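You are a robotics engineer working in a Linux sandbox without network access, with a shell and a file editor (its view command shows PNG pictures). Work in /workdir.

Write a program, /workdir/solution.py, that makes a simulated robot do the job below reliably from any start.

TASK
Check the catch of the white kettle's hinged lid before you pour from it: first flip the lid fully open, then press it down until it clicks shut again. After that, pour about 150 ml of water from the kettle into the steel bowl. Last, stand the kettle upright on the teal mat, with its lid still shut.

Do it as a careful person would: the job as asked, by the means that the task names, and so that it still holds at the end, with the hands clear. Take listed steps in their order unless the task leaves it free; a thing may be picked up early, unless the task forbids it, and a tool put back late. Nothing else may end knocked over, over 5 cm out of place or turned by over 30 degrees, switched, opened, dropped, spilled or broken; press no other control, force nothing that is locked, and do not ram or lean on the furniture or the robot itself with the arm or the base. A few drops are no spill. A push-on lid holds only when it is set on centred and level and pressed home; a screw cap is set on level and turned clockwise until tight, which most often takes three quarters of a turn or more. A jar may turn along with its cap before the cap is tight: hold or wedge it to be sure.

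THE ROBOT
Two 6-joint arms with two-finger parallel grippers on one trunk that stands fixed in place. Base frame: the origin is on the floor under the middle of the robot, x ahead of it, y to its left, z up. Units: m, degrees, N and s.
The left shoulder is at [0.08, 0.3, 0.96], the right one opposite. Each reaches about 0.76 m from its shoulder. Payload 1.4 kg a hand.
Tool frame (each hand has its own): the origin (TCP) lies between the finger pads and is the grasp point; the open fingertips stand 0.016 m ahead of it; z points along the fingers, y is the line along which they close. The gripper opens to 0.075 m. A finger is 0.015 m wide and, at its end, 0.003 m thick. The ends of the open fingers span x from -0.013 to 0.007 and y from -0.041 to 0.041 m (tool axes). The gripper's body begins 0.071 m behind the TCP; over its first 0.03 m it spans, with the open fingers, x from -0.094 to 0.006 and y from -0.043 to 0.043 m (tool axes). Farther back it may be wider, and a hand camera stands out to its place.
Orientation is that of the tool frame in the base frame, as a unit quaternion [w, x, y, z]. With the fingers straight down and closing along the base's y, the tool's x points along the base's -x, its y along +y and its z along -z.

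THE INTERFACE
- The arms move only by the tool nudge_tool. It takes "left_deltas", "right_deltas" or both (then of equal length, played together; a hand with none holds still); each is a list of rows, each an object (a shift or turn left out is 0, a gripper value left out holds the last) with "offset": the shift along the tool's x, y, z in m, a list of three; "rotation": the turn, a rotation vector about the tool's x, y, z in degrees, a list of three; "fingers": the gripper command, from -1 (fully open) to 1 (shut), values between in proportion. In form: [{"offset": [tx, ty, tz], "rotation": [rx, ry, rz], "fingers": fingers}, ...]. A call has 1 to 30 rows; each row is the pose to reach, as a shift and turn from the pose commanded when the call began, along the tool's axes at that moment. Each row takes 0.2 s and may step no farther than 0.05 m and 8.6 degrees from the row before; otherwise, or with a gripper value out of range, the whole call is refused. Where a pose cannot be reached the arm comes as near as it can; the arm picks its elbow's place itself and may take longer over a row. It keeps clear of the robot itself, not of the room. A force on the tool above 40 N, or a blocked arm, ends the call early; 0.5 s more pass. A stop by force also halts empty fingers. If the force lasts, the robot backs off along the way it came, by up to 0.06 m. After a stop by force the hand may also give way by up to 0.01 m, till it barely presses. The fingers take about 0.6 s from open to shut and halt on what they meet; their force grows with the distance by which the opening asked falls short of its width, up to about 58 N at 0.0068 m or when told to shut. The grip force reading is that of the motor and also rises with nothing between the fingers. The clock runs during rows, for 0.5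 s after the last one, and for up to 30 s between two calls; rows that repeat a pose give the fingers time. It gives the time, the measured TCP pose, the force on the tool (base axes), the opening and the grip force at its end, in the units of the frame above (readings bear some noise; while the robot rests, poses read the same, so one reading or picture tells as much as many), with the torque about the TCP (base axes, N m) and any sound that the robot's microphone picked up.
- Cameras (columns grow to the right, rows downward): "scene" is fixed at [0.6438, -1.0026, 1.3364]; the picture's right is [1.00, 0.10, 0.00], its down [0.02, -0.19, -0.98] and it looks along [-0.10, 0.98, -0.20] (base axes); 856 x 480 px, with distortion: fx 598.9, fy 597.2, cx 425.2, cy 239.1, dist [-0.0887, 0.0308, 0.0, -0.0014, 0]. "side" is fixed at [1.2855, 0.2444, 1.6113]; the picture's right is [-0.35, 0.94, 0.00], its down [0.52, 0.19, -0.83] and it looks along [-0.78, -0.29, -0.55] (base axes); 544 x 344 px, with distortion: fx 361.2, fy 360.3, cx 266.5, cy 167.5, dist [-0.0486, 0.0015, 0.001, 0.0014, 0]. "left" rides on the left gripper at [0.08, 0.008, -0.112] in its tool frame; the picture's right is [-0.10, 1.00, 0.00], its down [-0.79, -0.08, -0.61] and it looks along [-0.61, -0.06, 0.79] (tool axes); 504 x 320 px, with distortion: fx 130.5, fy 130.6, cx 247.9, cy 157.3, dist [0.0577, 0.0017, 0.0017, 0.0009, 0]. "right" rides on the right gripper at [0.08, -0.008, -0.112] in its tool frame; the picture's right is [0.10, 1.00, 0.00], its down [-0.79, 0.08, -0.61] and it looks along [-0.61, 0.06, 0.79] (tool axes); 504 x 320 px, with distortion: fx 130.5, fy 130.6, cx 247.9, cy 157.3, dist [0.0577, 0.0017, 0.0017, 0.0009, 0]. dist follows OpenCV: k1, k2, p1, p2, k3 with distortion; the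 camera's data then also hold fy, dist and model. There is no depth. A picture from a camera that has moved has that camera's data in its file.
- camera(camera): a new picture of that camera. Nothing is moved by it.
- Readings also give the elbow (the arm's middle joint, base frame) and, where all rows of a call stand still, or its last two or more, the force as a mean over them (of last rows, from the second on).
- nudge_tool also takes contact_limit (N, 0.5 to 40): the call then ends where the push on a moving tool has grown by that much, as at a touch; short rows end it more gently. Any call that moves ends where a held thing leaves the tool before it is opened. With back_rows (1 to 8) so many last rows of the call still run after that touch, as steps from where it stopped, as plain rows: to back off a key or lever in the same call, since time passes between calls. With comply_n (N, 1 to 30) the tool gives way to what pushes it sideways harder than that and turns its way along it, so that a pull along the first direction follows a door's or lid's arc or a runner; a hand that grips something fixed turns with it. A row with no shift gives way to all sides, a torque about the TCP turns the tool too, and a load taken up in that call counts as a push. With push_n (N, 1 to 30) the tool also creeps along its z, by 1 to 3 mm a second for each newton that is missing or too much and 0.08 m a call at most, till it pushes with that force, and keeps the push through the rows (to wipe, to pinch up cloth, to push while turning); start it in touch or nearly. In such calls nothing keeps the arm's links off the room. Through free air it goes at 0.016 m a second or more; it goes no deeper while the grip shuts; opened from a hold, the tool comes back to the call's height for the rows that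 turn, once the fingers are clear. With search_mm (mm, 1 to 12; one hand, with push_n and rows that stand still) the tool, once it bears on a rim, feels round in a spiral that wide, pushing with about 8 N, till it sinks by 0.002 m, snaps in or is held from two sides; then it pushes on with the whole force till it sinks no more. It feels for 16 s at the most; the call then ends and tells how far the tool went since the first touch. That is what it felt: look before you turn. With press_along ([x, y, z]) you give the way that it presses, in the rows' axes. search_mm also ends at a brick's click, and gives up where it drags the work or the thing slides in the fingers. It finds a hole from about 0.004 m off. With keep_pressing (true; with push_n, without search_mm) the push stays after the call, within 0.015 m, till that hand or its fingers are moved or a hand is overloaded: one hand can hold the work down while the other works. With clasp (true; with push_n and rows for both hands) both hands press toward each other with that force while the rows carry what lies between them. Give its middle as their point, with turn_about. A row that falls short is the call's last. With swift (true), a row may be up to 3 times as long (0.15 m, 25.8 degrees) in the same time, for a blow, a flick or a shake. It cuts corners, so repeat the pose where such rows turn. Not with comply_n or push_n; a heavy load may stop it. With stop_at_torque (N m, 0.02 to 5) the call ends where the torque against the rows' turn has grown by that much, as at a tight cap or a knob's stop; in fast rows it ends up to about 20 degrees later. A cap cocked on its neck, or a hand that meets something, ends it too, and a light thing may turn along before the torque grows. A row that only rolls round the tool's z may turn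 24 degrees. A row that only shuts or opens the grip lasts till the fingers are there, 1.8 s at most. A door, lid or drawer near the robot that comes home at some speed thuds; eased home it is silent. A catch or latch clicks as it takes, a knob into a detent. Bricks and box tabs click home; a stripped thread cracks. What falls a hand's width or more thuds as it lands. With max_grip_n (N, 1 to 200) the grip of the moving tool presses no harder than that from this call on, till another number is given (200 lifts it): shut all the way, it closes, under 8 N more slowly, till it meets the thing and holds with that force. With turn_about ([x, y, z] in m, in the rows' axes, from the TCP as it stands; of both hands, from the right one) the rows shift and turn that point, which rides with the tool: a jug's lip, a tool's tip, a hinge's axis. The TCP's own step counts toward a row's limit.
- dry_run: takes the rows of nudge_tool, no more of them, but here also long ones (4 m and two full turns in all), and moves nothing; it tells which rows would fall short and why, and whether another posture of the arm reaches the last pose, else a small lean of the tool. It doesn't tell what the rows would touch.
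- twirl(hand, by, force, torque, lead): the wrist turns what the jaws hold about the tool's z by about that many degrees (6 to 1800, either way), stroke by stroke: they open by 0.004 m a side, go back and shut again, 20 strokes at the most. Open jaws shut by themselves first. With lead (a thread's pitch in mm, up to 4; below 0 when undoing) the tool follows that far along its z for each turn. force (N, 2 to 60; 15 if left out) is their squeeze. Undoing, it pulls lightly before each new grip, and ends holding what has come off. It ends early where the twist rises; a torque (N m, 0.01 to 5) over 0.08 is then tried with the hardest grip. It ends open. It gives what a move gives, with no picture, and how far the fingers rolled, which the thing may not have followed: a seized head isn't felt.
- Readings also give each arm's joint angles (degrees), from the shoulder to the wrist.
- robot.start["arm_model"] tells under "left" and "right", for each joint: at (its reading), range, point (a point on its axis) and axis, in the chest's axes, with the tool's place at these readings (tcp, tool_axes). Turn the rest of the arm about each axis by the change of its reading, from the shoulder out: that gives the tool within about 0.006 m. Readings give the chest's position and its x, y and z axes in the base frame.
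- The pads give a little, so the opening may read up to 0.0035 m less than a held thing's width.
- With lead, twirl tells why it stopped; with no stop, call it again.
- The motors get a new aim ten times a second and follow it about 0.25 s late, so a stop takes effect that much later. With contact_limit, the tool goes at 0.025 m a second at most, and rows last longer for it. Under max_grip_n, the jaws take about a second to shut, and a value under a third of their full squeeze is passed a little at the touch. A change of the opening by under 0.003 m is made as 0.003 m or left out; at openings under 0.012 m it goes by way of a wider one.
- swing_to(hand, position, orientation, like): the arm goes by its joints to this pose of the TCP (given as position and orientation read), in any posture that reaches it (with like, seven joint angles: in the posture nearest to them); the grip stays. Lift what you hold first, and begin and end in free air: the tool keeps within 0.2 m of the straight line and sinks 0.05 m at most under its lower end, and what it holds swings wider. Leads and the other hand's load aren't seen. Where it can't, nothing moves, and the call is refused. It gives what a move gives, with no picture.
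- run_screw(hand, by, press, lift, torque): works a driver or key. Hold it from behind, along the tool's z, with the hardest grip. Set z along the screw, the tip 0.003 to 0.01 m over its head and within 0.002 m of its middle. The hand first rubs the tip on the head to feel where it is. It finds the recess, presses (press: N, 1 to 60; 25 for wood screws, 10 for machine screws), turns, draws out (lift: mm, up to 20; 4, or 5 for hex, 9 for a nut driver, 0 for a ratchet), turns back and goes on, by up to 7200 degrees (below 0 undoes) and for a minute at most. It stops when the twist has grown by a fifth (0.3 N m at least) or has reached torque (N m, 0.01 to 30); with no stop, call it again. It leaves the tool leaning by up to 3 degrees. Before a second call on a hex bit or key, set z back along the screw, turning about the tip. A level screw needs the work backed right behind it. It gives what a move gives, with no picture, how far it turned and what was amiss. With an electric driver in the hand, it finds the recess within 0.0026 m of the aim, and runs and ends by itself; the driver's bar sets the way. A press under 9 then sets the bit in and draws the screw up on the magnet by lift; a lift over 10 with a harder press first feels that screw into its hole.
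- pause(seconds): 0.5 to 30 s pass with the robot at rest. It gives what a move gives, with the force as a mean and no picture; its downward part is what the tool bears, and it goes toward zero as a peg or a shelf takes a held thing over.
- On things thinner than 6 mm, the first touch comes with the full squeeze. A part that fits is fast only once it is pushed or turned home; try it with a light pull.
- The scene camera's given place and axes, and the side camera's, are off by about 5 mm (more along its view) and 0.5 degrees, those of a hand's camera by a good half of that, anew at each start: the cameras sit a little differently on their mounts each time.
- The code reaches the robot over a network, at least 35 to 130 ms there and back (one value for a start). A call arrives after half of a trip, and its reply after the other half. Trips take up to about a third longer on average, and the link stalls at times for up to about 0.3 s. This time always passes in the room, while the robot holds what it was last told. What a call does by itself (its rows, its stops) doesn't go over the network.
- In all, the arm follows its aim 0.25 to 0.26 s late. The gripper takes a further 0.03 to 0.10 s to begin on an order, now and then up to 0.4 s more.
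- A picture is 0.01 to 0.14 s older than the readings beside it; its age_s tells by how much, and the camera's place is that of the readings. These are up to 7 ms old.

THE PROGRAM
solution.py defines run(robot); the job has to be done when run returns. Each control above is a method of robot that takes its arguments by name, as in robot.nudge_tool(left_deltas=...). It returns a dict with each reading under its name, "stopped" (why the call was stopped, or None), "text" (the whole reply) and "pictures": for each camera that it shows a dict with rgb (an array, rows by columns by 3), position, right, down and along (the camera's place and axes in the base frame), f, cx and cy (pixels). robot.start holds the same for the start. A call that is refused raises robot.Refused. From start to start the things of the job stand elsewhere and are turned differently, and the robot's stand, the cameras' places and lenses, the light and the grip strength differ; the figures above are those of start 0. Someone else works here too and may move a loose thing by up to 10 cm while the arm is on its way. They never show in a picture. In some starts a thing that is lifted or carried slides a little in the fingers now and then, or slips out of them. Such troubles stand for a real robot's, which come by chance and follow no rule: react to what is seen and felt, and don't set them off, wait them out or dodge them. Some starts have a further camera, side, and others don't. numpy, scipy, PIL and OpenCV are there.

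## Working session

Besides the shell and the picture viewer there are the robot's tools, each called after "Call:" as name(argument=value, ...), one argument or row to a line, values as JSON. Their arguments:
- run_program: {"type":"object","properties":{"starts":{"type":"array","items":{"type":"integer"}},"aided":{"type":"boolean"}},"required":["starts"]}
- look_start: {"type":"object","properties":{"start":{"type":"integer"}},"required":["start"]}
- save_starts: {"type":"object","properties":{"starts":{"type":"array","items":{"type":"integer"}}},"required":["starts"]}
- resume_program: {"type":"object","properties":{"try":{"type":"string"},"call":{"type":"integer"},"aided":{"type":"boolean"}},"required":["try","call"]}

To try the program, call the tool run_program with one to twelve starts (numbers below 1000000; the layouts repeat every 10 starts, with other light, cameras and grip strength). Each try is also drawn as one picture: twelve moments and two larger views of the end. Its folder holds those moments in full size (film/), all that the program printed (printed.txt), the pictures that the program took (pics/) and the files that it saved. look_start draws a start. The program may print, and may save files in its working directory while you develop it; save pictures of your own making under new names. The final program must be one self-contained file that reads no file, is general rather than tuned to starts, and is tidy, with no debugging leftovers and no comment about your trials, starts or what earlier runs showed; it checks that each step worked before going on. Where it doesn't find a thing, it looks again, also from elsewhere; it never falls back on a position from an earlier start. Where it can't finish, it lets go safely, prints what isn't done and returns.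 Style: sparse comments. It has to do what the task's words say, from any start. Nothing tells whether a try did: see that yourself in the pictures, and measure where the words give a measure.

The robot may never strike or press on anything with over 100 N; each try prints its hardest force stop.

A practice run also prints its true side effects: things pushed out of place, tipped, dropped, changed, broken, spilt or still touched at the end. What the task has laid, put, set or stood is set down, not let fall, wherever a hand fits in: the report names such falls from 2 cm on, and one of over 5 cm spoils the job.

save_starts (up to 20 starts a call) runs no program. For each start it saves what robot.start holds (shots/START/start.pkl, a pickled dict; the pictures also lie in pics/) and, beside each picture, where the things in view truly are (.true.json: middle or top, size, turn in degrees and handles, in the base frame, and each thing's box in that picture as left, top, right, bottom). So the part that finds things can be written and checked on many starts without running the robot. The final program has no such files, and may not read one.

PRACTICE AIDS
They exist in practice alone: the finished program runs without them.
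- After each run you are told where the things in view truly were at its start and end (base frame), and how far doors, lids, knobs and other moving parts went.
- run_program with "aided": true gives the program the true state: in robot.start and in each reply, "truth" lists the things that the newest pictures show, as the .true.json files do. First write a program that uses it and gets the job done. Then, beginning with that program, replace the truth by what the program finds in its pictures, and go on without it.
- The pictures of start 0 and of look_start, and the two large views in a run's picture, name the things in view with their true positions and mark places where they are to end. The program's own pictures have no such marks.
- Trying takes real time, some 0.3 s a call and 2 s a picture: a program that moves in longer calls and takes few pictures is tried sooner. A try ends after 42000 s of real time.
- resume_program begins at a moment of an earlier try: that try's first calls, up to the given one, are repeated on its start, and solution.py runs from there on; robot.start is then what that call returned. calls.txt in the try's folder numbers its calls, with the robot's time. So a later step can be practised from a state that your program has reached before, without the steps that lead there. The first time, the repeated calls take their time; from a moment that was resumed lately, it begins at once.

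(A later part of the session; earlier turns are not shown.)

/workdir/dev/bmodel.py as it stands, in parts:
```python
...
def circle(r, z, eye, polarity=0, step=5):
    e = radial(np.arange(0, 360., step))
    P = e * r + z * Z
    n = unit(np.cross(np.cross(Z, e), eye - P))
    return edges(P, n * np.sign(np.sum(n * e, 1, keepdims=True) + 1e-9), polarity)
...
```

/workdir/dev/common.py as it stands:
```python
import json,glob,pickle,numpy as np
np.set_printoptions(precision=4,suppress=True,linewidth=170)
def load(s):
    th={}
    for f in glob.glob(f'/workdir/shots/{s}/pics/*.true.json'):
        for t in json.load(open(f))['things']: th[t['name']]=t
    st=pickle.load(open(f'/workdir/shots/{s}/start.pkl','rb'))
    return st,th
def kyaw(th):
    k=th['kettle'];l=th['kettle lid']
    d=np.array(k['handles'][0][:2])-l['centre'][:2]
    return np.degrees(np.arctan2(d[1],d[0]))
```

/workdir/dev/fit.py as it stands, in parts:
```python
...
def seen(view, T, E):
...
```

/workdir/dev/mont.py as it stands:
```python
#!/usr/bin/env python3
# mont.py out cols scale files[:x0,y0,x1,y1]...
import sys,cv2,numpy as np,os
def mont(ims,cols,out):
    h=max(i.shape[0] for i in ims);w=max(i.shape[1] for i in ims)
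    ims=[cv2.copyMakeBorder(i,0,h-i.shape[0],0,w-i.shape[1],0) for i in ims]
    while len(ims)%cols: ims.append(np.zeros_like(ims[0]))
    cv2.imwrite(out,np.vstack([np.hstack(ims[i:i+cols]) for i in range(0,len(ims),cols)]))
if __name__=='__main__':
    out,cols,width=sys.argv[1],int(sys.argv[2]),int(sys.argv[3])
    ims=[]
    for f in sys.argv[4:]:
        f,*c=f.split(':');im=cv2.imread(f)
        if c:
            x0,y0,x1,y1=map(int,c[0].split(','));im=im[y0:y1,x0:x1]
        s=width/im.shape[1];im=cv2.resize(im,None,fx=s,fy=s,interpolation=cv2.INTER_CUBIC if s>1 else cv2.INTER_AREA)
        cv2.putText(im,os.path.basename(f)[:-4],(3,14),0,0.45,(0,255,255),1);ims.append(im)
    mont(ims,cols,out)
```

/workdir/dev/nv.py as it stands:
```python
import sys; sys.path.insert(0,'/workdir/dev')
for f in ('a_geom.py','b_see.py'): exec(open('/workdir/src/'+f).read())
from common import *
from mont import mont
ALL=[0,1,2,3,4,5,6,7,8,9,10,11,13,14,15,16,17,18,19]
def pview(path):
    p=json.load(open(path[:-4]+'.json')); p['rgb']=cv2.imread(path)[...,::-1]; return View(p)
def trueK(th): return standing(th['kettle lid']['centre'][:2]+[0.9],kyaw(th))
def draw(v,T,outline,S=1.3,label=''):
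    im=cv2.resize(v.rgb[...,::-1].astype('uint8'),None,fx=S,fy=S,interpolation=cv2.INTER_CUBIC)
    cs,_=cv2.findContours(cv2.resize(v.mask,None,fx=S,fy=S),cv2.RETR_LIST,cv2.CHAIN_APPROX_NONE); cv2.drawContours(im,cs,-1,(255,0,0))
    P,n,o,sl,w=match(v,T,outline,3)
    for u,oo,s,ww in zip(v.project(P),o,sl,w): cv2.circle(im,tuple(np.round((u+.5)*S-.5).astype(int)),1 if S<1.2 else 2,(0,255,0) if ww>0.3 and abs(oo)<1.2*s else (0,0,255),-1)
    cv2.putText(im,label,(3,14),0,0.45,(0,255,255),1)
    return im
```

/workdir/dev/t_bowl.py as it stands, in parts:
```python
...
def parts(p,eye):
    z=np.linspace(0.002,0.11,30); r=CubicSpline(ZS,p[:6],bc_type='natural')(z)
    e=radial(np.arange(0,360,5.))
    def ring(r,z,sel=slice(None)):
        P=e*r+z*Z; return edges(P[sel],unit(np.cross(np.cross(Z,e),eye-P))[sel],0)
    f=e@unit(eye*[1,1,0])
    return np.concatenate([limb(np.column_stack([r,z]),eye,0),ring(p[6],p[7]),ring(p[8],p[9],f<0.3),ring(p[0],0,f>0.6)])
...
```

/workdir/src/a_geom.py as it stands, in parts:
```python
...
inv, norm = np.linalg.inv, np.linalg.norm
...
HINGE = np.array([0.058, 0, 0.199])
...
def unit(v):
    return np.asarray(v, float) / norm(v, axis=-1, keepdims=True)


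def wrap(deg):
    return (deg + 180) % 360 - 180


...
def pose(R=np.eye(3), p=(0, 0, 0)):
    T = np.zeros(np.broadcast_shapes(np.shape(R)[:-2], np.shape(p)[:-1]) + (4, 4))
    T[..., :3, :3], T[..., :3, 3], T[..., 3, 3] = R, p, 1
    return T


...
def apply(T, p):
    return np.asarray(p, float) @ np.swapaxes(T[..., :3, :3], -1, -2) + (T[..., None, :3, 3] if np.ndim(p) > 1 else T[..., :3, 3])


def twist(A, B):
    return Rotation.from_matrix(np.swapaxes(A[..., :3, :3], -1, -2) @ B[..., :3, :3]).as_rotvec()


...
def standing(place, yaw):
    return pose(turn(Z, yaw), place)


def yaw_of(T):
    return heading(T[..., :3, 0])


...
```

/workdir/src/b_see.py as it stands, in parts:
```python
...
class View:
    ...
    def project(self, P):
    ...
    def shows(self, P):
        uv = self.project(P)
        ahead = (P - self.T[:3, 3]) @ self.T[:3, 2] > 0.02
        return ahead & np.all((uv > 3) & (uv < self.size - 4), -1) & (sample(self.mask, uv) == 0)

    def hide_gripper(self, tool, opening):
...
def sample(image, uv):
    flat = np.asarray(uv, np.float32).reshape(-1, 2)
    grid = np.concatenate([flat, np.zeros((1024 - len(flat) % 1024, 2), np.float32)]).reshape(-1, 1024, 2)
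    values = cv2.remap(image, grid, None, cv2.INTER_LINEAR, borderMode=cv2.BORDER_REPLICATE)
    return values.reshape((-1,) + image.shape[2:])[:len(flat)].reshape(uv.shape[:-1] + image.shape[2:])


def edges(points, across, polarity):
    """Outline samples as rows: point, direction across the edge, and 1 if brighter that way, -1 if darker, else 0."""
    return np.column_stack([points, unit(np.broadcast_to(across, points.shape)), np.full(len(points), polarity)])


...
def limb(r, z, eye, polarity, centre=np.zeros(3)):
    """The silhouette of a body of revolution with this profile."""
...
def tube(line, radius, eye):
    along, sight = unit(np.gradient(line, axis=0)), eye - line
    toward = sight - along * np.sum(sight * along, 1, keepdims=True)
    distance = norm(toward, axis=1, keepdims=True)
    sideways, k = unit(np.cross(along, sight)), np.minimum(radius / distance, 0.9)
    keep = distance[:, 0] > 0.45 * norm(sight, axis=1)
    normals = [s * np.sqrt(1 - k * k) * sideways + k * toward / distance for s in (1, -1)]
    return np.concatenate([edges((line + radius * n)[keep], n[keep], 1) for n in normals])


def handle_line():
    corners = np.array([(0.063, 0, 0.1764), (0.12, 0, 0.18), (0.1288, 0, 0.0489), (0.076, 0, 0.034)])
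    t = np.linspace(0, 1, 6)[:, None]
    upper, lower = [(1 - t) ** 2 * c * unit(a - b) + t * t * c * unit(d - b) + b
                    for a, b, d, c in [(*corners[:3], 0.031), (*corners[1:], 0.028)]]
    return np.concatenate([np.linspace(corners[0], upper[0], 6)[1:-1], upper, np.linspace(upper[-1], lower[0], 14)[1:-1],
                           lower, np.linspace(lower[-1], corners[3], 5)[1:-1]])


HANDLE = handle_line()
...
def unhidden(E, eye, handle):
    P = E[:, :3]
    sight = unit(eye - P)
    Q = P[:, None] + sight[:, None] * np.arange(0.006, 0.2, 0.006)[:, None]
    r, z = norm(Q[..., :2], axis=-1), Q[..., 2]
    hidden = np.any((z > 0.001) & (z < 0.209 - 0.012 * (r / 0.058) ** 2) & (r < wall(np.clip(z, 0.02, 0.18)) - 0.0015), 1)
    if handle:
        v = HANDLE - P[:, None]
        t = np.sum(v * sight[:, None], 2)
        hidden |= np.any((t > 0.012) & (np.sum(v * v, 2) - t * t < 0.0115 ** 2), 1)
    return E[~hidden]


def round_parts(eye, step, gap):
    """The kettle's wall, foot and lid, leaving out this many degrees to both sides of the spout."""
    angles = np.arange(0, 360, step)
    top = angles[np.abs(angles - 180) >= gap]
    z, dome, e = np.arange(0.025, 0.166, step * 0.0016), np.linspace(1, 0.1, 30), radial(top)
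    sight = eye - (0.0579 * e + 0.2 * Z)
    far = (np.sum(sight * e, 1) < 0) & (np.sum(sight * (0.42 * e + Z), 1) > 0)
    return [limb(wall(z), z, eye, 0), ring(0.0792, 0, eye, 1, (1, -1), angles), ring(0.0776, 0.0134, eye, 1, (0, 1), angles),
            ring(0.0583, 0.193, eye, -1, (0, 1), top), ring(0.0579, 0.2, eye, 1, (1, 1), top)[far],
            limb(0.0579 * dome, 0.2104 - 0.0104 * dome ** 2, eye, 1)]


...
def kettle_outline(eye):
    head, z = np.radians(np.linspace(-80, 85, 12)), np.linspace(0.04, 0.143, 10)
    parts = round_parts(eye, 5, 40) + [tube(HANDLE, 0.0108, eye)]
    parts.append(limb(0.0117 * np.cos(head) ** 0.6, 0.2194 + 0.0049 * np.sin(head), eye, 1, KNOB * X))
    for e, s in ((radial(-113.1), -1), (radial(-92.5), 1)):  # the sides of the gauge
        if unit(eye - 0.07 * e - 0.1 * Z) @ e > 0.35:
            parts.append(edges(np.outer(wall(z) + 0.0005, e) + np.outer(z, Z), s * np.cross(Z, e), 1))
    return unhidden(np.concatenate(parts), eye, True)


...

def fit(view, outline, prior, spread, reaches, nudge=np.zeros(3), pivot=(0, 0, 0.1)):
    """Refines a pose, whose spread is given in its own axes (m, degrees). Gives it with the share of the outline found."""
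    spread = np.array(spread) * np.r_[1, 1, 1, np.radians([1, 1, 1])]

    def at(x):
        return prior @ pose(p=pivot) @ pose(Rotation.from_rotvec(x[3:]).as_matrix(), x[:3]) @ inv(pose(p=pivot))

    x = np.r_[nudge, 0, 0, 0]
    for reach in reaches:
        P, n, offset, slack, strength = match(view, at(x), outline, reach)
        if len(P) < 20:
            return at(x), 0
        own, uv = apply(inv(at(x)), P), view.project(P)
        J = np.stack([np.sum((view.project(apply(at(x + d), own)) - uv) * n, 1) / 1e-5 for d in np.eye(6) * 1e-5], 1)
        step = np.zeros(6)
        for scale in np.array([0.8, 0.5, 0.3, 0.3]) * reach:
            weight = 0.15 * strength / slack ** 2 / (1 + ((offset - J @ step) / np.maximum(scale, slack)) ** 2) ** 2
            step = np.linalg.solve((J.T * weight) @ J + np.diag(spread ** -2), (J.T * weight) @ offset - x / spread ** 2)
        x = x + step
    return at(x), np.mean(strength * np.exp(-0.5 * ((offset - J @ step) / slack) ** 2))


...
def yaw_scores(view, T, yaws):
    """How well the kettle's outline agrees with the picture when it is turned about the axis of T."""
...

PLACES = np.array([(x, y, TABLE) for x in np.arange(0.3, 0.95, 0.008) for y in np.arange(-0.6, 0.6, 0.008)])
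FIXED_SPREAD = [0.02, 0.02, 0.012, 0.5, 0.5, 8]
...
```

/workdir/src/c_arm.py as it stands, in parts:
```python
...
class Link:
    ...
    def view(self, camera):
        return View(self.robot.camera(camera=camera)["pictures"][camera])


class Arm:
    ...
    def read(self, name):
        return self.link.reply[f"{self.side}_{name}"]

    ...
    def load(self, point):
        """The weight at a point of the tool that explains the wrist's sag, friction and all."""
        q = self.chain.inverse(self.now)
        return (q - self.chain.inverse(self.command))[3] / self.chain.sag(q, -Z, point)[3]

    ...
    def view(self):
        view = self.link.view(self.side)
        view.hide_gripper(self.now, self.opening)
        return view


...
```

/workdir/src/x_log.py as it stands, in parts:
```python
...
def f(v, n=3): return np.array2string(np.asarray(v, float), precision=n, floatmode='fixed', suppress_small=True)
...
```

```bash
cd /workdir; ls runs/023_start4/ runs/023_start4/pics | head -80; cat > dev/shots.py <<'EOF'
# shots.py run idx... : draws fits logged in shots.pkl
import sys; sys.path.insert(0,'/workdir/dev')
from nv import *
import glob, pickle
def shots(run):
    S=pickle.load(open(f'/workdir/runs/{run}/shots.pkl','rb')); files=sorted(glob.glob(f'/workdir/runs/{run}/pics/*.png'))
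    return S,files
if __name__=='__main__':
    S,files=shots(sys.argv[1]); print([(i,s['n'],s['camera'],s['tag']) for i,s in enumerate(S)]); print([f.split('/')[-1] for f in files])
EOF
python3 dev/shots.py 023_start4
```

```text
runs/023_start4/:
calls.txt
film
film.png
pics
printed.txt
shots.pkl
solution.py

runs/023_start4/pics:
000_left.json
000_left.png
000_right.json
000_right.png
000_scene.json
000_scene.png
000_side.json
000_side.png
003_scene.json
003_scene.png
004_side.json
004_side.png
007_left.json
007_left.png
008_scene.json
008_scene.png
009_side.json
009_side.png
011_left.json
011_left.png
017_left.json
017_left.png
019_left.json
019_left.png
023_left.json
023_left.png
029_left.json
029_left.png
036_left.json
036_left.png
037_scene.json
037_scene.png
038_side.json
038_side.png
040_left.json
040_left.png
043_left.json
043_left.png
046_left.json
046_left.png
049_left.json
049_left.png
054_left.json
054_left.png
060_left.json
060_left.png
061_scene.json
061_scene.png
062_side.json
062_side.png
064_left.json
064_left.png
066_left.json
066_left.png
069_left.json
069_left.png
071_left.json
071_left.png
074_left.json
074_left.png
080_left.json
080_left.png
081_scene.json
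081_scene.png
082_side.json
082_side.png
086_right.json
086_right.png
089_right.json
089_right.png
[(0, 6, 'left', 'sight'), (1, 10, 'left', 'sight'), (2, 15, 'left', 'sight'), (3, 17, 'left', 'sight'), (4, 21, 'left', 'sight'), (5, 26, 'left', 'sight'), (6, 32, 'left', 'sight'), (7, 36, 'left', 'sight'), (8, 38, 'left', 'sight'), (9, 41, 'left', 'sight'), (10, 44, 'left', 'sight'), (11, 48, 'left', 'sight'), (12, 53, 'left', 'sight'), (13, 57, 'left', 'sight'), (14, 59, 'left', 'sight'), (15, 62, 'left', 'sight'), (16, 64, 'left', 'sight'), (17, 66, 'left', 'sight'), (18, 71, 'left', 'sight'), (19, 76, 'right', 'sight'), (20, 79, 'right', 'sight'), (21, 82, 'right', 'sight'), (22, 84, 'right', 'sight'), (23, 89, 'right', 'grip'), (24, 90, 'left', 'sight'), (25, 92, 'left', 'sight'), (26, 95, 'left', 'sight'), (27, 97, 'left', 'sight'), (28, 99, 'left', 'sight'), (29, 101, 'left', 'sight'), (30, 136, 'right', 'grip'), (31, 149, 'right', 'grip'), (32, 156, 'right', 'grip'), (33, 169, 'right', 'grip'), (34, 171, 'right', 'grip'), (35, 194, 'right', 'grip'), (36, 203, 'right', 'grip'), (37, 213, 'right', 'grip'), (38, 215, 'right', 'grip'), (39, 224, 'right', 'grip')]
['000_left.png', '000_right.png', '000_scene.png', '000_side.png', '003_scene.png', '004_side.png', '007_left.png', '008_scene.png', '009_side.png', '011_left.png', '017_left.png', '019_left.png', '023_left.png', '029_left.png', '036_left.png', '037_scene.png', '038_side.png', '040_left.png', '043_left.png', '046_left.png', '049_left.png', '054_left.png', '060_left.png', '061_scene.png', '062_side.png', '064_left.png', '066_left.png', '069_left.png', '071_left.png', '074_left.png', '080_left.png', '081_scene.png', '082_side.png', '086_right.png', '089_right.png', '092_right.png', '095_right.png', '100_right.png',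 '101_left.png', '103_left.png', '107_left.png', '109_left.png', '111_left.png', '113_left.png', '128_scene.png', '130_scene.png', '133_scene.png', '137_scene.png', '143_scene.png', '144_side.png', '152_right.png', '166_right.png', '174_right.png', '188_right.png', '190_right.png', '203_scene.png', '204_side.png', '214_right.png', '224_right.png', '225_scene.png', '226_side.png', '234_right.png', '236_right.png', '246_right.png', '247_scene.png', '248_side.png', '250_scene.png', '251_side.png', '252_left.png', '254_scene.png', '255_side.png', '256_left.png', '258_scene.png', '259_side.png', '260_left.png']
```

```bash
cd /workdir; cat > dev/shots.py <<'EOF'
# shots.py run idx... : draws fits logged in shots.pkl
import sys; sys.path.insert(0,'/workdir/dev')
from nv import *
import glob, pickle
def shots(run):
    S=pickle.load(open(f'/workdir/runs/{run}/shots.pkl','rb')); files=[f for f in sorted(glob.glob(f'/workdir/runs/{run}/pics/*.png')) if f.endswith(('left.png','right.png')) and '/000_' not in f]
    k=0; seen={}
    for s in S:
        if s['n'] not in seen:
            # match by the camera's place
            best=min(files,key=lambda f:(not f.endswith(s['camera']+'.png'))*9+norm(np.array(json.load(open(f[:-4]+'.json'))['position'])-apply(s['tool'],[0.08,0.008*(1 if s['camera']=='left' else -1),-0.112]))+2e-5*abs(int(f.split('/')[-1][:3])-s['n']*1.1))
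            seen[s['n']]=best
        s['file']=seen[s['n']]
    return S
def sview(s):
    v=pview(s['file']); v.hide_gripper(s['tool'],s['gap']); return v
if __name__=='__main__':
    ims=[]
    for a in sys.argv[2:]:
        run,idx=a.split(':'); S=shots(run)
        for i in idx.split(','):
            s=S[int(i)]; ims.append(draw(sview(s),s['K'],kettle_outline,1.3,f"{run} {i} {s['file'].split('/')[-1]}"))
    mont(ims,int(sys.argv[1]),'/tmp/o.png')
EOF
python3 dev/shots.py 2 023_start4:6,18,24,29 023_start5:6,16
```

```text
(no output)
```

View /tmp/o.png

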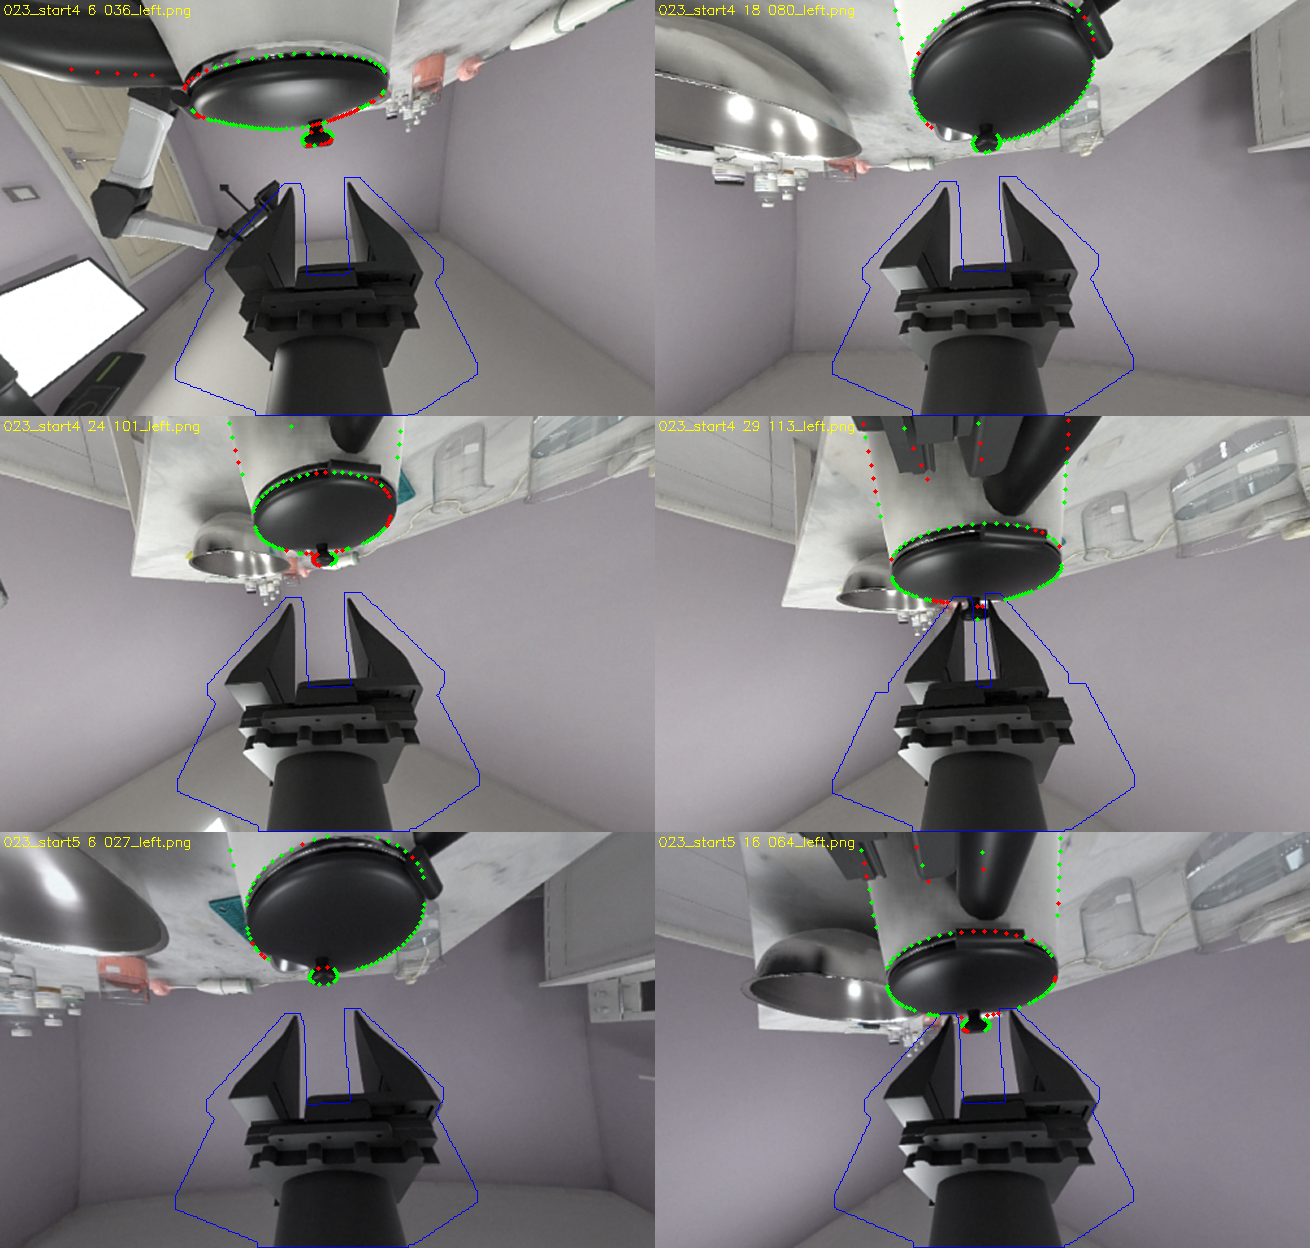

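```bash
cd /workdir; cat > /tmp/h.py <<'EOF'
import sys; sys.path.insert(0,'/workdir/dev')
from shots import *
def tube(line, radius, eye):
    along, sight = unit(np.gradient(line, axis=0)), eye - line
    toward = sight - along * np.sum(sight * along, 1, keepdims=True)
    distance = norm(toward, axis=1, keepdims=True)
    sideways, k = unit(np.cross(along, sight)), np.minimum(radius / distance, 0.9)
    keep = distance[:, 0] > 1.5 * radius
    normals = [s * np.sqrt(1 - k * k) * sideways + k * toward / distance for s in (1, -1)]
    return np.concatenate([edges((line + radius * n)[keep], n[keep], 1) for n in normals])
ims=[]
for run,i in (('023_start2',0),('023_start2',7),('023_start2',10),('023_start5',0),('023_start5',2),('023_start4',8)):
    s=shots(run)[i]; v=sview(s); K=s['K']; eye=apply(inv(K),v.T[:3,3])
    S=5; c=v.project(apply(K,HINGE)); x0,y0=(c-[65,50]).astype(int).clip(0)
    im=cv2.resize((255*(v.rgb[y0:y0+100,x0:x0+130,::-1]/255)**0.6).astype('uint8'),None,fx=S,fy=S,interpolation=cv2.INTER_CUBIC)
    for E,col in ((tube(HANDLE,0.0108,eye),(0,255,0)),(tube(HINGE+np.outer(np.linspace(-0.02,0.02,9),Y),0.004,eye),(0,0,255))):
        for u in v.project(apply(K,E[:,:3])): cv2.circle(im,tuple(np.round((u-[x0,y0]+.5)*S-.5).astype(int)),2,col,-1)
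    ims.append(im)
mont(ims,2,'/tmp/o.png')
EOF
python3 /tmp/h.py
```

```text
(no output)
```

View /tmp/o.png

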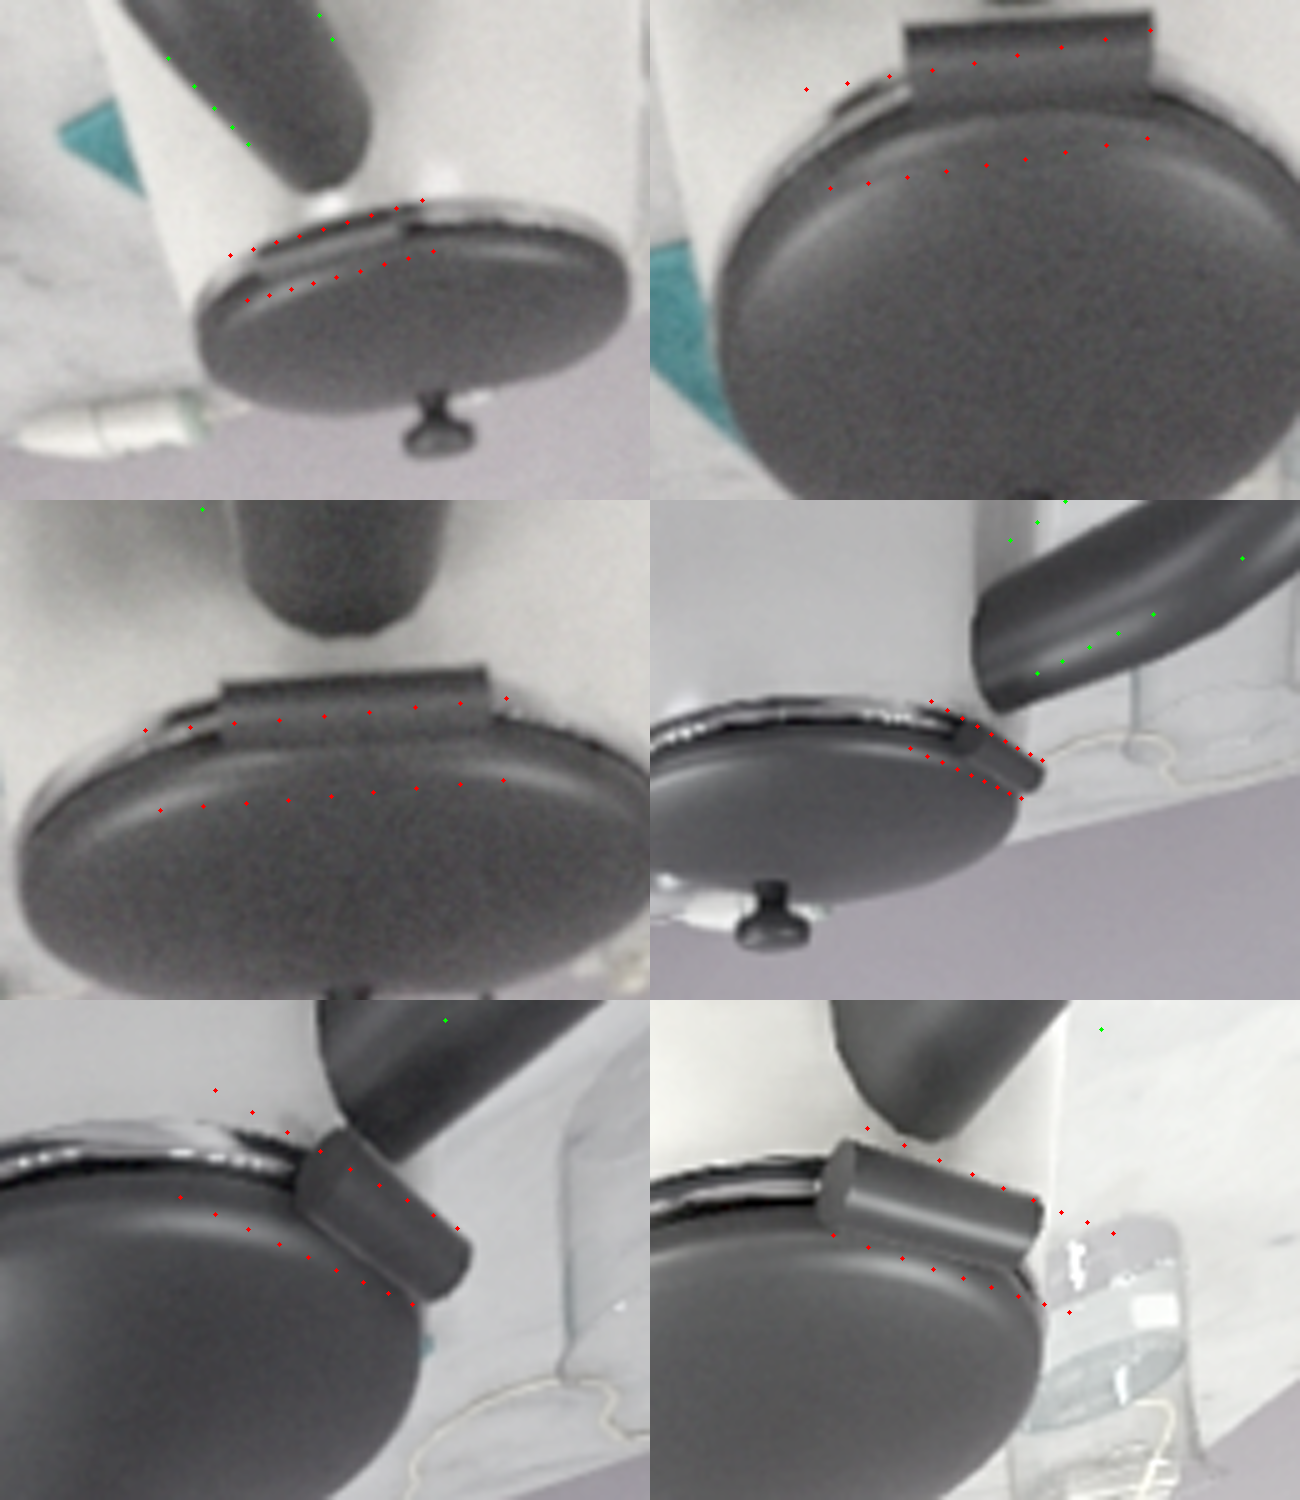

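```bash
cd /workdir; python3 - <<'EOF'
import re
p='src/b_see.py'; s=open(p).read()
s=s.replace("keep = distance[:, 0] > 0.45 * norm(sight, axis=1)","keep = distance[:, 0] > 1.5 * radius")
s=s.replace("hidden |= np.any((t > 0.012) & (np.sum(v * v, 2) - t * t < 0.0115 ** 2), 1)","hidden |= np.any((t > 0.012) & (np.sum(v * v, 2) - t * t < 0.0102 ** 2), 1)")
s=s.replace("np.linspace(corners[0], upper[0], 6)[1:-1]","np.linspace(corners[0], upper[0], 8)[:-1]")
s=s.replace("""    parts.append(limb(0.0117""","""    hinge = tube((0.0615, 0, 0.1985) + np.outer(np.linspace(-0.012, 0.012, 7), Y), 0.0035, eye)
    parts.append(hinge[hinge[:, 3] > 0.3])
    parts.append(limb(0.0117""")
s=s.replace('''PLACES = np''','''def refit_yaw(view, T, prior, spread, reach):
    """Turns a fitted kettle to the yaw that the picture favours, and fits it again from there."""
    turns = np.arange(-reach, reach + 1, 3)
    best = turns[np.argmax(yaw_scores(view, T, yaw_of(T) + turns) - 0.05 * np.abs(turns))]
    turned = prior @ standing((0, 0, 0), yaw_of(inv(prior) @ T) + best)
    return fit(view, kettle_outline, turned, spread, (4, 3, 3, 3), start=T @ standing((0, 0, 0), best))


PLACES = np''')
s=s.replace("def fit(view, outline, prior, spread, reaches, nudge=np.zeros(3), pivot=(0, 0, 0.1)):","def fit(view, outline, prior, spread, reaches, start=None, pivot=(0, 0, 0.1)):")
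s=s.replace("""    x = np.r_[nudge, 0, 0, 0]
""","""    first = inv(prior @ pose(p=pivot)) @ (prior if start is None else start) @ pose(p=pivot)
    x = np.r_[first[:3, 3], twist(np.eye(4), first)]
""")
open(p,'w').write(s)
EOF
cat > /tmp/h.py <<'EOF'
import sys; sys.path.insert(0,'/workdir/dev')
from shots import *
import time
HAND_SPREAD = [0.015, 0.015, 0.015, 3, 3, 4]
ims=[]
for run in ('023_start2','023_start4','023_start5','023_start0'):
  for i,s in enumerate(shots(run)):
    if s['tag']!='sight': continue
    v=sview(s); K=s['K']; t=time.time(); T,sc=refit_yaw(v,K,s['prior'],HAND_SPREAD,24); t=time.time()-t
    th={t['name']:t for t in s['truth']}
    ty=th['kettle']['yaw'] if 'kettle' in th else np.nan
    print(run,i,s['camera'],'old',round(wrap(yaw_of(K)-ty)),'new',round(wrap(yaw_of(T)-ty)),round(sc,2),round(t,2),end=' | ' if i%3<2 else '\n')
    if (run[-1],i) in (('2',7),('2',10),('5',0),('5',2),('4',8),('4',29),('4',24),('5',16),('4',6)): ims.append(draw(v,T,kettle_outline,1.3)[:260,100:560])
  print()
mont(ims,3,'/tmp/o.png')
EOF
python3 /tmp/h.py
```

```text
023_start2 0 left old 1 new 1 0.76 0.09 | 023_start2 1 right old -1 new -1 0.74 0.08 | 023_start2 2 right old -2 new -2 0.74 0.08
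023_start2 3 right old -3 new -3 0.76 0.08 | 023_start2 4 right old 0 new 0 0.71 0.07 | 023_start2 6 left old 6 new 3 0.76 0.08 | 023_start2 7 left old 7 new 4 0.79 0.07 | 023_start2 8 left old 7 new 5 0.8 0.08
023_start2 9 left old 6 new 1 0.74 0.08 | 023_start2 10 left old 4 new 1 0.74 0.08 | 023_start2 11 left old 4 new 1 0.73 0.07
023_start2 19 left old 1 new 1 0.67 0.08 | 023_start2 20 left old -2 new -2 0.7 0.08
023_start2 21 left old -1 new -1 0.71 0.08 | 023_start2 22 left old 0 new 0 0.78 0.07 | 
023_start4 0 left old -1 new -1 0.68 0.08 | 023_start4 1 left old -1 new -4 0.56 0.08 | 023_start4 2 left old 0 new -1 0.61 0.08
023_start4 3 left old 1 new -5 0.56 0.08 | 023_start4 4 left old 1 new -9 0.67 0.08 | 023_start4 5 left old 2 new -7 0.71 0.08
023_start4 6 left old -10 new -10 0.61 0.08 | 023_start4 7 left old -7 new -5 0.58 0.08 | 023_start4 8 left old -4 new -2 0.61 0.09
023_start4 9 left old -2 new -2 0.63 0.08 | 023_start4 10 left old -1 new -1 0.63 0.08 | 023_start4 11 left old 1 new -6 0.62 0.08
023_start4 12 left old 3 new 6 0.71 0.08 | 023_start4 13 left old 3 new 6 0.74 0.07 | 023_start4 14 left old 4 new 10 0.73 0.07
023_start4 15 left old 6 new 7 0.7 0.08 | 023_start4 16 left old 7 new -1 0.61 0.08 | 023_start4 17 left old 9 new -4 0.68 0.08
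023_start4 18 left old 9 new 13 0.82 0.07 | 023_start4 19 right old 5 new 4 0.71 0.08 | 023_start4 20 right old 1 new -2 0.74 0.07
023_start4 21 right old -2 new -2 0.75 0.07 | 023_start4 22 right old 2 new -1 0.65 0.07 | 023_start4 24 left old 18 new 12 0.63 0.07 | 023_start4 25 left old 18 new 3 0.81 0.08 | 023_start4 26 left old 19 new 4 0.75 0.08
023_start4 27 left old 19 new -2 0.72 0.07 | 023_start4 28 left old 20 new 9 0.63 0.07 | 023_start4 29 left old 21 new -2 0.73 0.07

023_start5 0 left old 5 new -1 0.65 0.07 | 023_start5 1 left old 6 new 7 0.73 0.07 | 023_start5 2 left old 7 new 11 0.68 0.07
023_start5 3 left old 9 new 10 0.68 0.07 | 023_start5 4 left old 10 new 14 0.67 0.07 | 023_start5 5 left old 12 new -5 0.68 0.08
023_start5 6 left old 12 new 12 0.76 0.07 | 023_start5 7 right old 5 new 2 0.62 0.07 | 023_start5 8 right old -1 new -4 0.72 0.07
023_start5 9 right old -4 new -5 0.71 0.07 | 023_start5 10 right old -3 new -4 0.67 0.07 | 023_start5 12 left old 14 new 11 0.69 0.07 | 023_start5 13 left old 14 new 6 0.81 0.07 | 023_start5 14 left old 14 new 5 0.78 0.07
023_start5 15 left old 10 new 10 0.64 0.07 | 023_start5 16 left old 9 new 9 0.64 0.07 | 023_start5 17 left old 11 new -2 0.72 0.07

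023_start0 0 left old -1 new -3 0.81 0.15 | 023_start0 1 left old 0 new -2 0.73 0.16 | 023_start0 2 left old 3 new 8 0.67 0.08
023_start0 3 left old 3 new 3 0.61 0.08 | 023_start0 4 left old 3 new 2 0.66 0.08 | 023_start0 5 left old 2 new 1 0.74 0.08
023_start0 6 left old -12 new -1 0.71 0.08 | 023_start0 7 left old -12 new -12 0.67 0.07 | 023_start0 8 left old -13 new -17 0.68 0.07
023_start0 9 left old -12 new 3 0.58 0.08 | 023_start0 10 left old -11 new 3 0.56 0.08 | 023_start0 11 left old -11 new 3 0.61 0.08
023_start0 12 left old 1 new 0 0.67 0.08 | 
```

View /tmp/o.png

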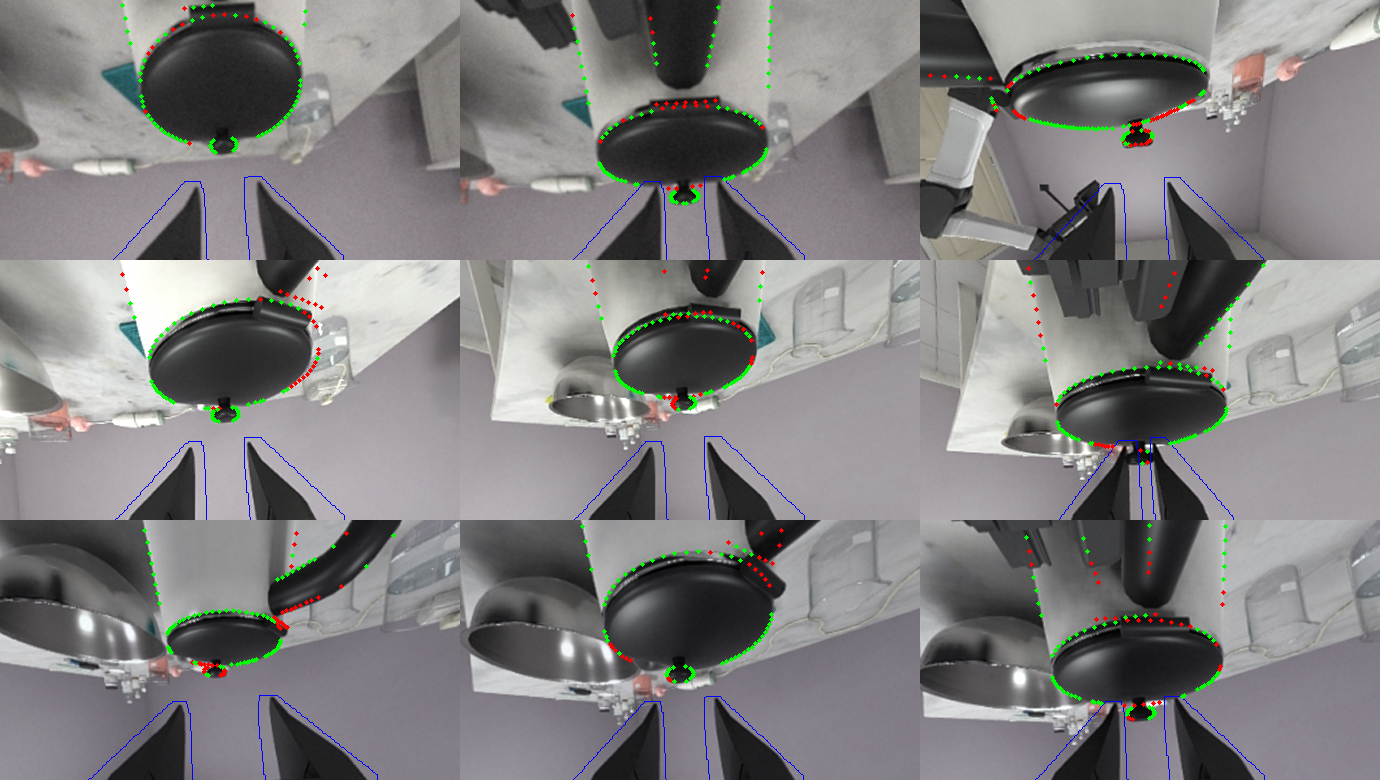

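```bash
cd /workdir; python3 - <<'EOF'
import re
p='src/b_see.py'; s=open(p).read()
s=s.replace("""    hinge = tube((0.0615, 0, 0.1985) + np.outer(np.linspace(-0.012, 0.012, 7), Y), 0.0035, eye)
    parts.append(hinge[hinge[:, 3] > 0.3])
""","")
s=s.replace("top = angles[np.abs(angles - 180) >= gap]","top = angles[(np.abs(angles - 180) >= gap) & (np.abs(wrap(angles)) >= gap / 2)]")
s=s.replace("np.linspace(corners[0], upper[0], 8)[:-1]","np.linspace(corners[0], upper[0], 12)[:-1]")
a=s.index("def refit_yaw"); b=s.index("PLACES = np")
s=s[:a]+'''def handle_contrast(view, T):
    """How much the handle's place is darker than both its sides."""
    eye = apply(inv(T), view.T[:3, 3])
    E = unhidden(edges(HANDLE, np.cross(np.gradient(HANDLE, axis=0), eye - HANDLE), 0), eye, False)
    P = np.array([apply(T, E[:, :3] + d * E[:, 3:6]) for d in (-0.0135, -0.008, 0.008, 0.0135)])
    shade = np.log(sample(view.gray, view.project(P)) + 0.1)
    return np.sum(np.clip(np.minimum(shade[0], shade[3]) - np.maximum(shade[1], shade[2]), 0, 0.8) * view.shows(P).all(0))


def refit_yaw(view, T, prior, spread, reach):
    """Turns a fitted kettle to where its handle is seen, and fits it again from there."""
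    turns = np.arange(-reach, reach + 1, 1.5)
    contrasts = np.array([handle_contrast(view, T @ standing((0, 0, 0), a)) for a in turns])
    best = turns[np.argmax(np.maximum(contrasts, 2) - 0.02 * np.abs(turns))]
    turned = prior @ standing((0, 0, 0), yaw_of(inv(prior) @ T) + best)
    return fit(view, kettle_outline, turned, spread, (6, 4, 3, 3, 3), T @ standing((0, 0, 0), best))


'''+s[b:]
open(p,'w').write(s)
EOF
python3 /tmp/h.py
```

```text
023_start2 0 left old 1 new 1 0.74 0.04 | 023_start2 1 right old -1 new 1 0.72 0.04 | 023_start2 2 right old -2 new -5 0.74 0.04
023_start2 3 right old -3 new -3 0.76 0.03 | 023_start2 4 right old 0 new -2 0.7 0.03 | 023_start2 6 left old 6 new 7 0.76 0.03 | 023_start2 7 left old 7 new 7 0.79 0.03 | 023_start2 8 left old 7 new 8 0.81 0.03
023_start2 9 left old 6 new 1 0.81 0.04 | 023_start2 10 left old 4 new 1 0.81 0.04 | 023_start2 11 left old 4 new 1 0.84 0.04
023_start2 19 left old 1 new 1 0.73 0.04 | 023_start2 20 left old -2 new -2 0.7 0.04
023_start2 21 left old -1 new 2 0.65 0.04 | 023_start2 22 left old 0 new 1 0.78 0.03 | 
023_start4 0 left old -1 new -1 0.71 0.04 | 023_start4 1 left old -1 new 0 0.54 0.04 | 023_start4 2 left old 0 new 1 0.6 0.04
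023_start4 3 left old 1 new 2 0.55 0.04 | 023_start4 4 left old 1 new -4 0.63 0.04 | 023_start4 5 left old 2 new -5 0.75 0.04
023_start4 6 left old -10 new -9 0.59 0.04 | 023_start4 7 left old -7 new -5 0.61 0.03 | 023_start4 8 left old -4 new -2 0.79 0.03
023_start4 9 left old -2 new 0 0.63 0.04 | 023_start4 10 left old -1 new -4 0.57 0.04 | 023_start4 11 left old 1 new -6 0.61 0.04
023_start4 12 left old 3 new 4 0.79 0.03 | 023_start4 13 left old 3 new 3 0.85 0.03 | 023_start4 14 left old 4 new 5 0.84 0.03
023_start4 15 left old 6 new -4 0.72 0.03 | 023_start4 16 left old 7 new -1 0.64 0.03 | 023_start4 17 left old 9 new 0 0.71 0.03
023_start4 18 left old 9 new 10 0.88 0.03 | 023_start4 19 right old 5 new 3 0.74 0.03 | 023_start4 20 right old 1 new -2 0.75 0.04
023_start4 21 right old -2 new -3 0.74 0.03 | 023_start4 22 right old 2 new -2 0.63 0.04 | 023_start4 24 left old 18 new 18 0.6 0.03 | 023_start4 25 left old 18 new 18 0.63 0.03 | 023_start4 26 left old 19 new 19 0.63 0.03
023_start4 27 left old 19 new 20 0.59 0.03 | 023_start4 28 left old 20 new 21 0.51 0.03 | 023_start4 29 left old 21 new 22 0.63 0.03

023_start5 0 left old 5 new -1 0.68 0.03 | 023_start5 1 left old 6 new 7 0.82 0.03 | 023_start5 2 left old 7 new 8 0.77 0.04
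023_start5 3 left old 9 new -1 0.64 0.04 | 023_start5 4 left old 10 new -5 0.62 0.04 | 023_start5 5 left old 12 new -4 0.7 0.04
023_start5 6 left old 12 new 12 0.83 0.04 | 023_start5 7 right old 5 new 2 0.62 0.04 | 023_start5 8 right old -1 new -4 0.72 0.04
023_start5 9 right old -4 new -5 0.71 0.03 | 023_start5 10 right old -3 new -6 0.65 0.03 | 023_start5 12 left old 14 new 11 0.69 0.04 | 023_start5 13 left old 14 new 15 0.71 0.04 | 023_start5 14 left old 14 new 13 0.68 0.03
023_start5 15 left old 10 new 11 0.66 0.03 | 023_start5 16 left old 9 new 0 0.71 0.03 | 023_start5 17 left old 11 new -1 0.75 0.03

023_start0 0 left old -1 new -3 0.81 0.03 | 023_start0 1 left old 0 new 0 0.71 0.03 | 023_start0 2 left old 3 new 6 0.67 0.03
023_start0 3 left old 3 new 3 0.61 0.03 | 023_start0 4 left old 3 new 2 0.66 0.03 | 023_start0 5 left old 2 new 1 0.73 0.03
023_start0 6 left old -12 new -12 0.72 0.03 | 023_start0 7 left old -12 new -12 0.69 0.04 | 023_start0 8 left old -13 new 6 0.56 0.04
023_start0 9 left old -12 new 6 0.56 0.04 | 023_start0 10 left old -11 new 3 0.54 0.04 | 023_start0 11 left old -11 new 4 0.58 0.04
023_start0 12 left old 1 new -6 0.59 0.04 | 
```

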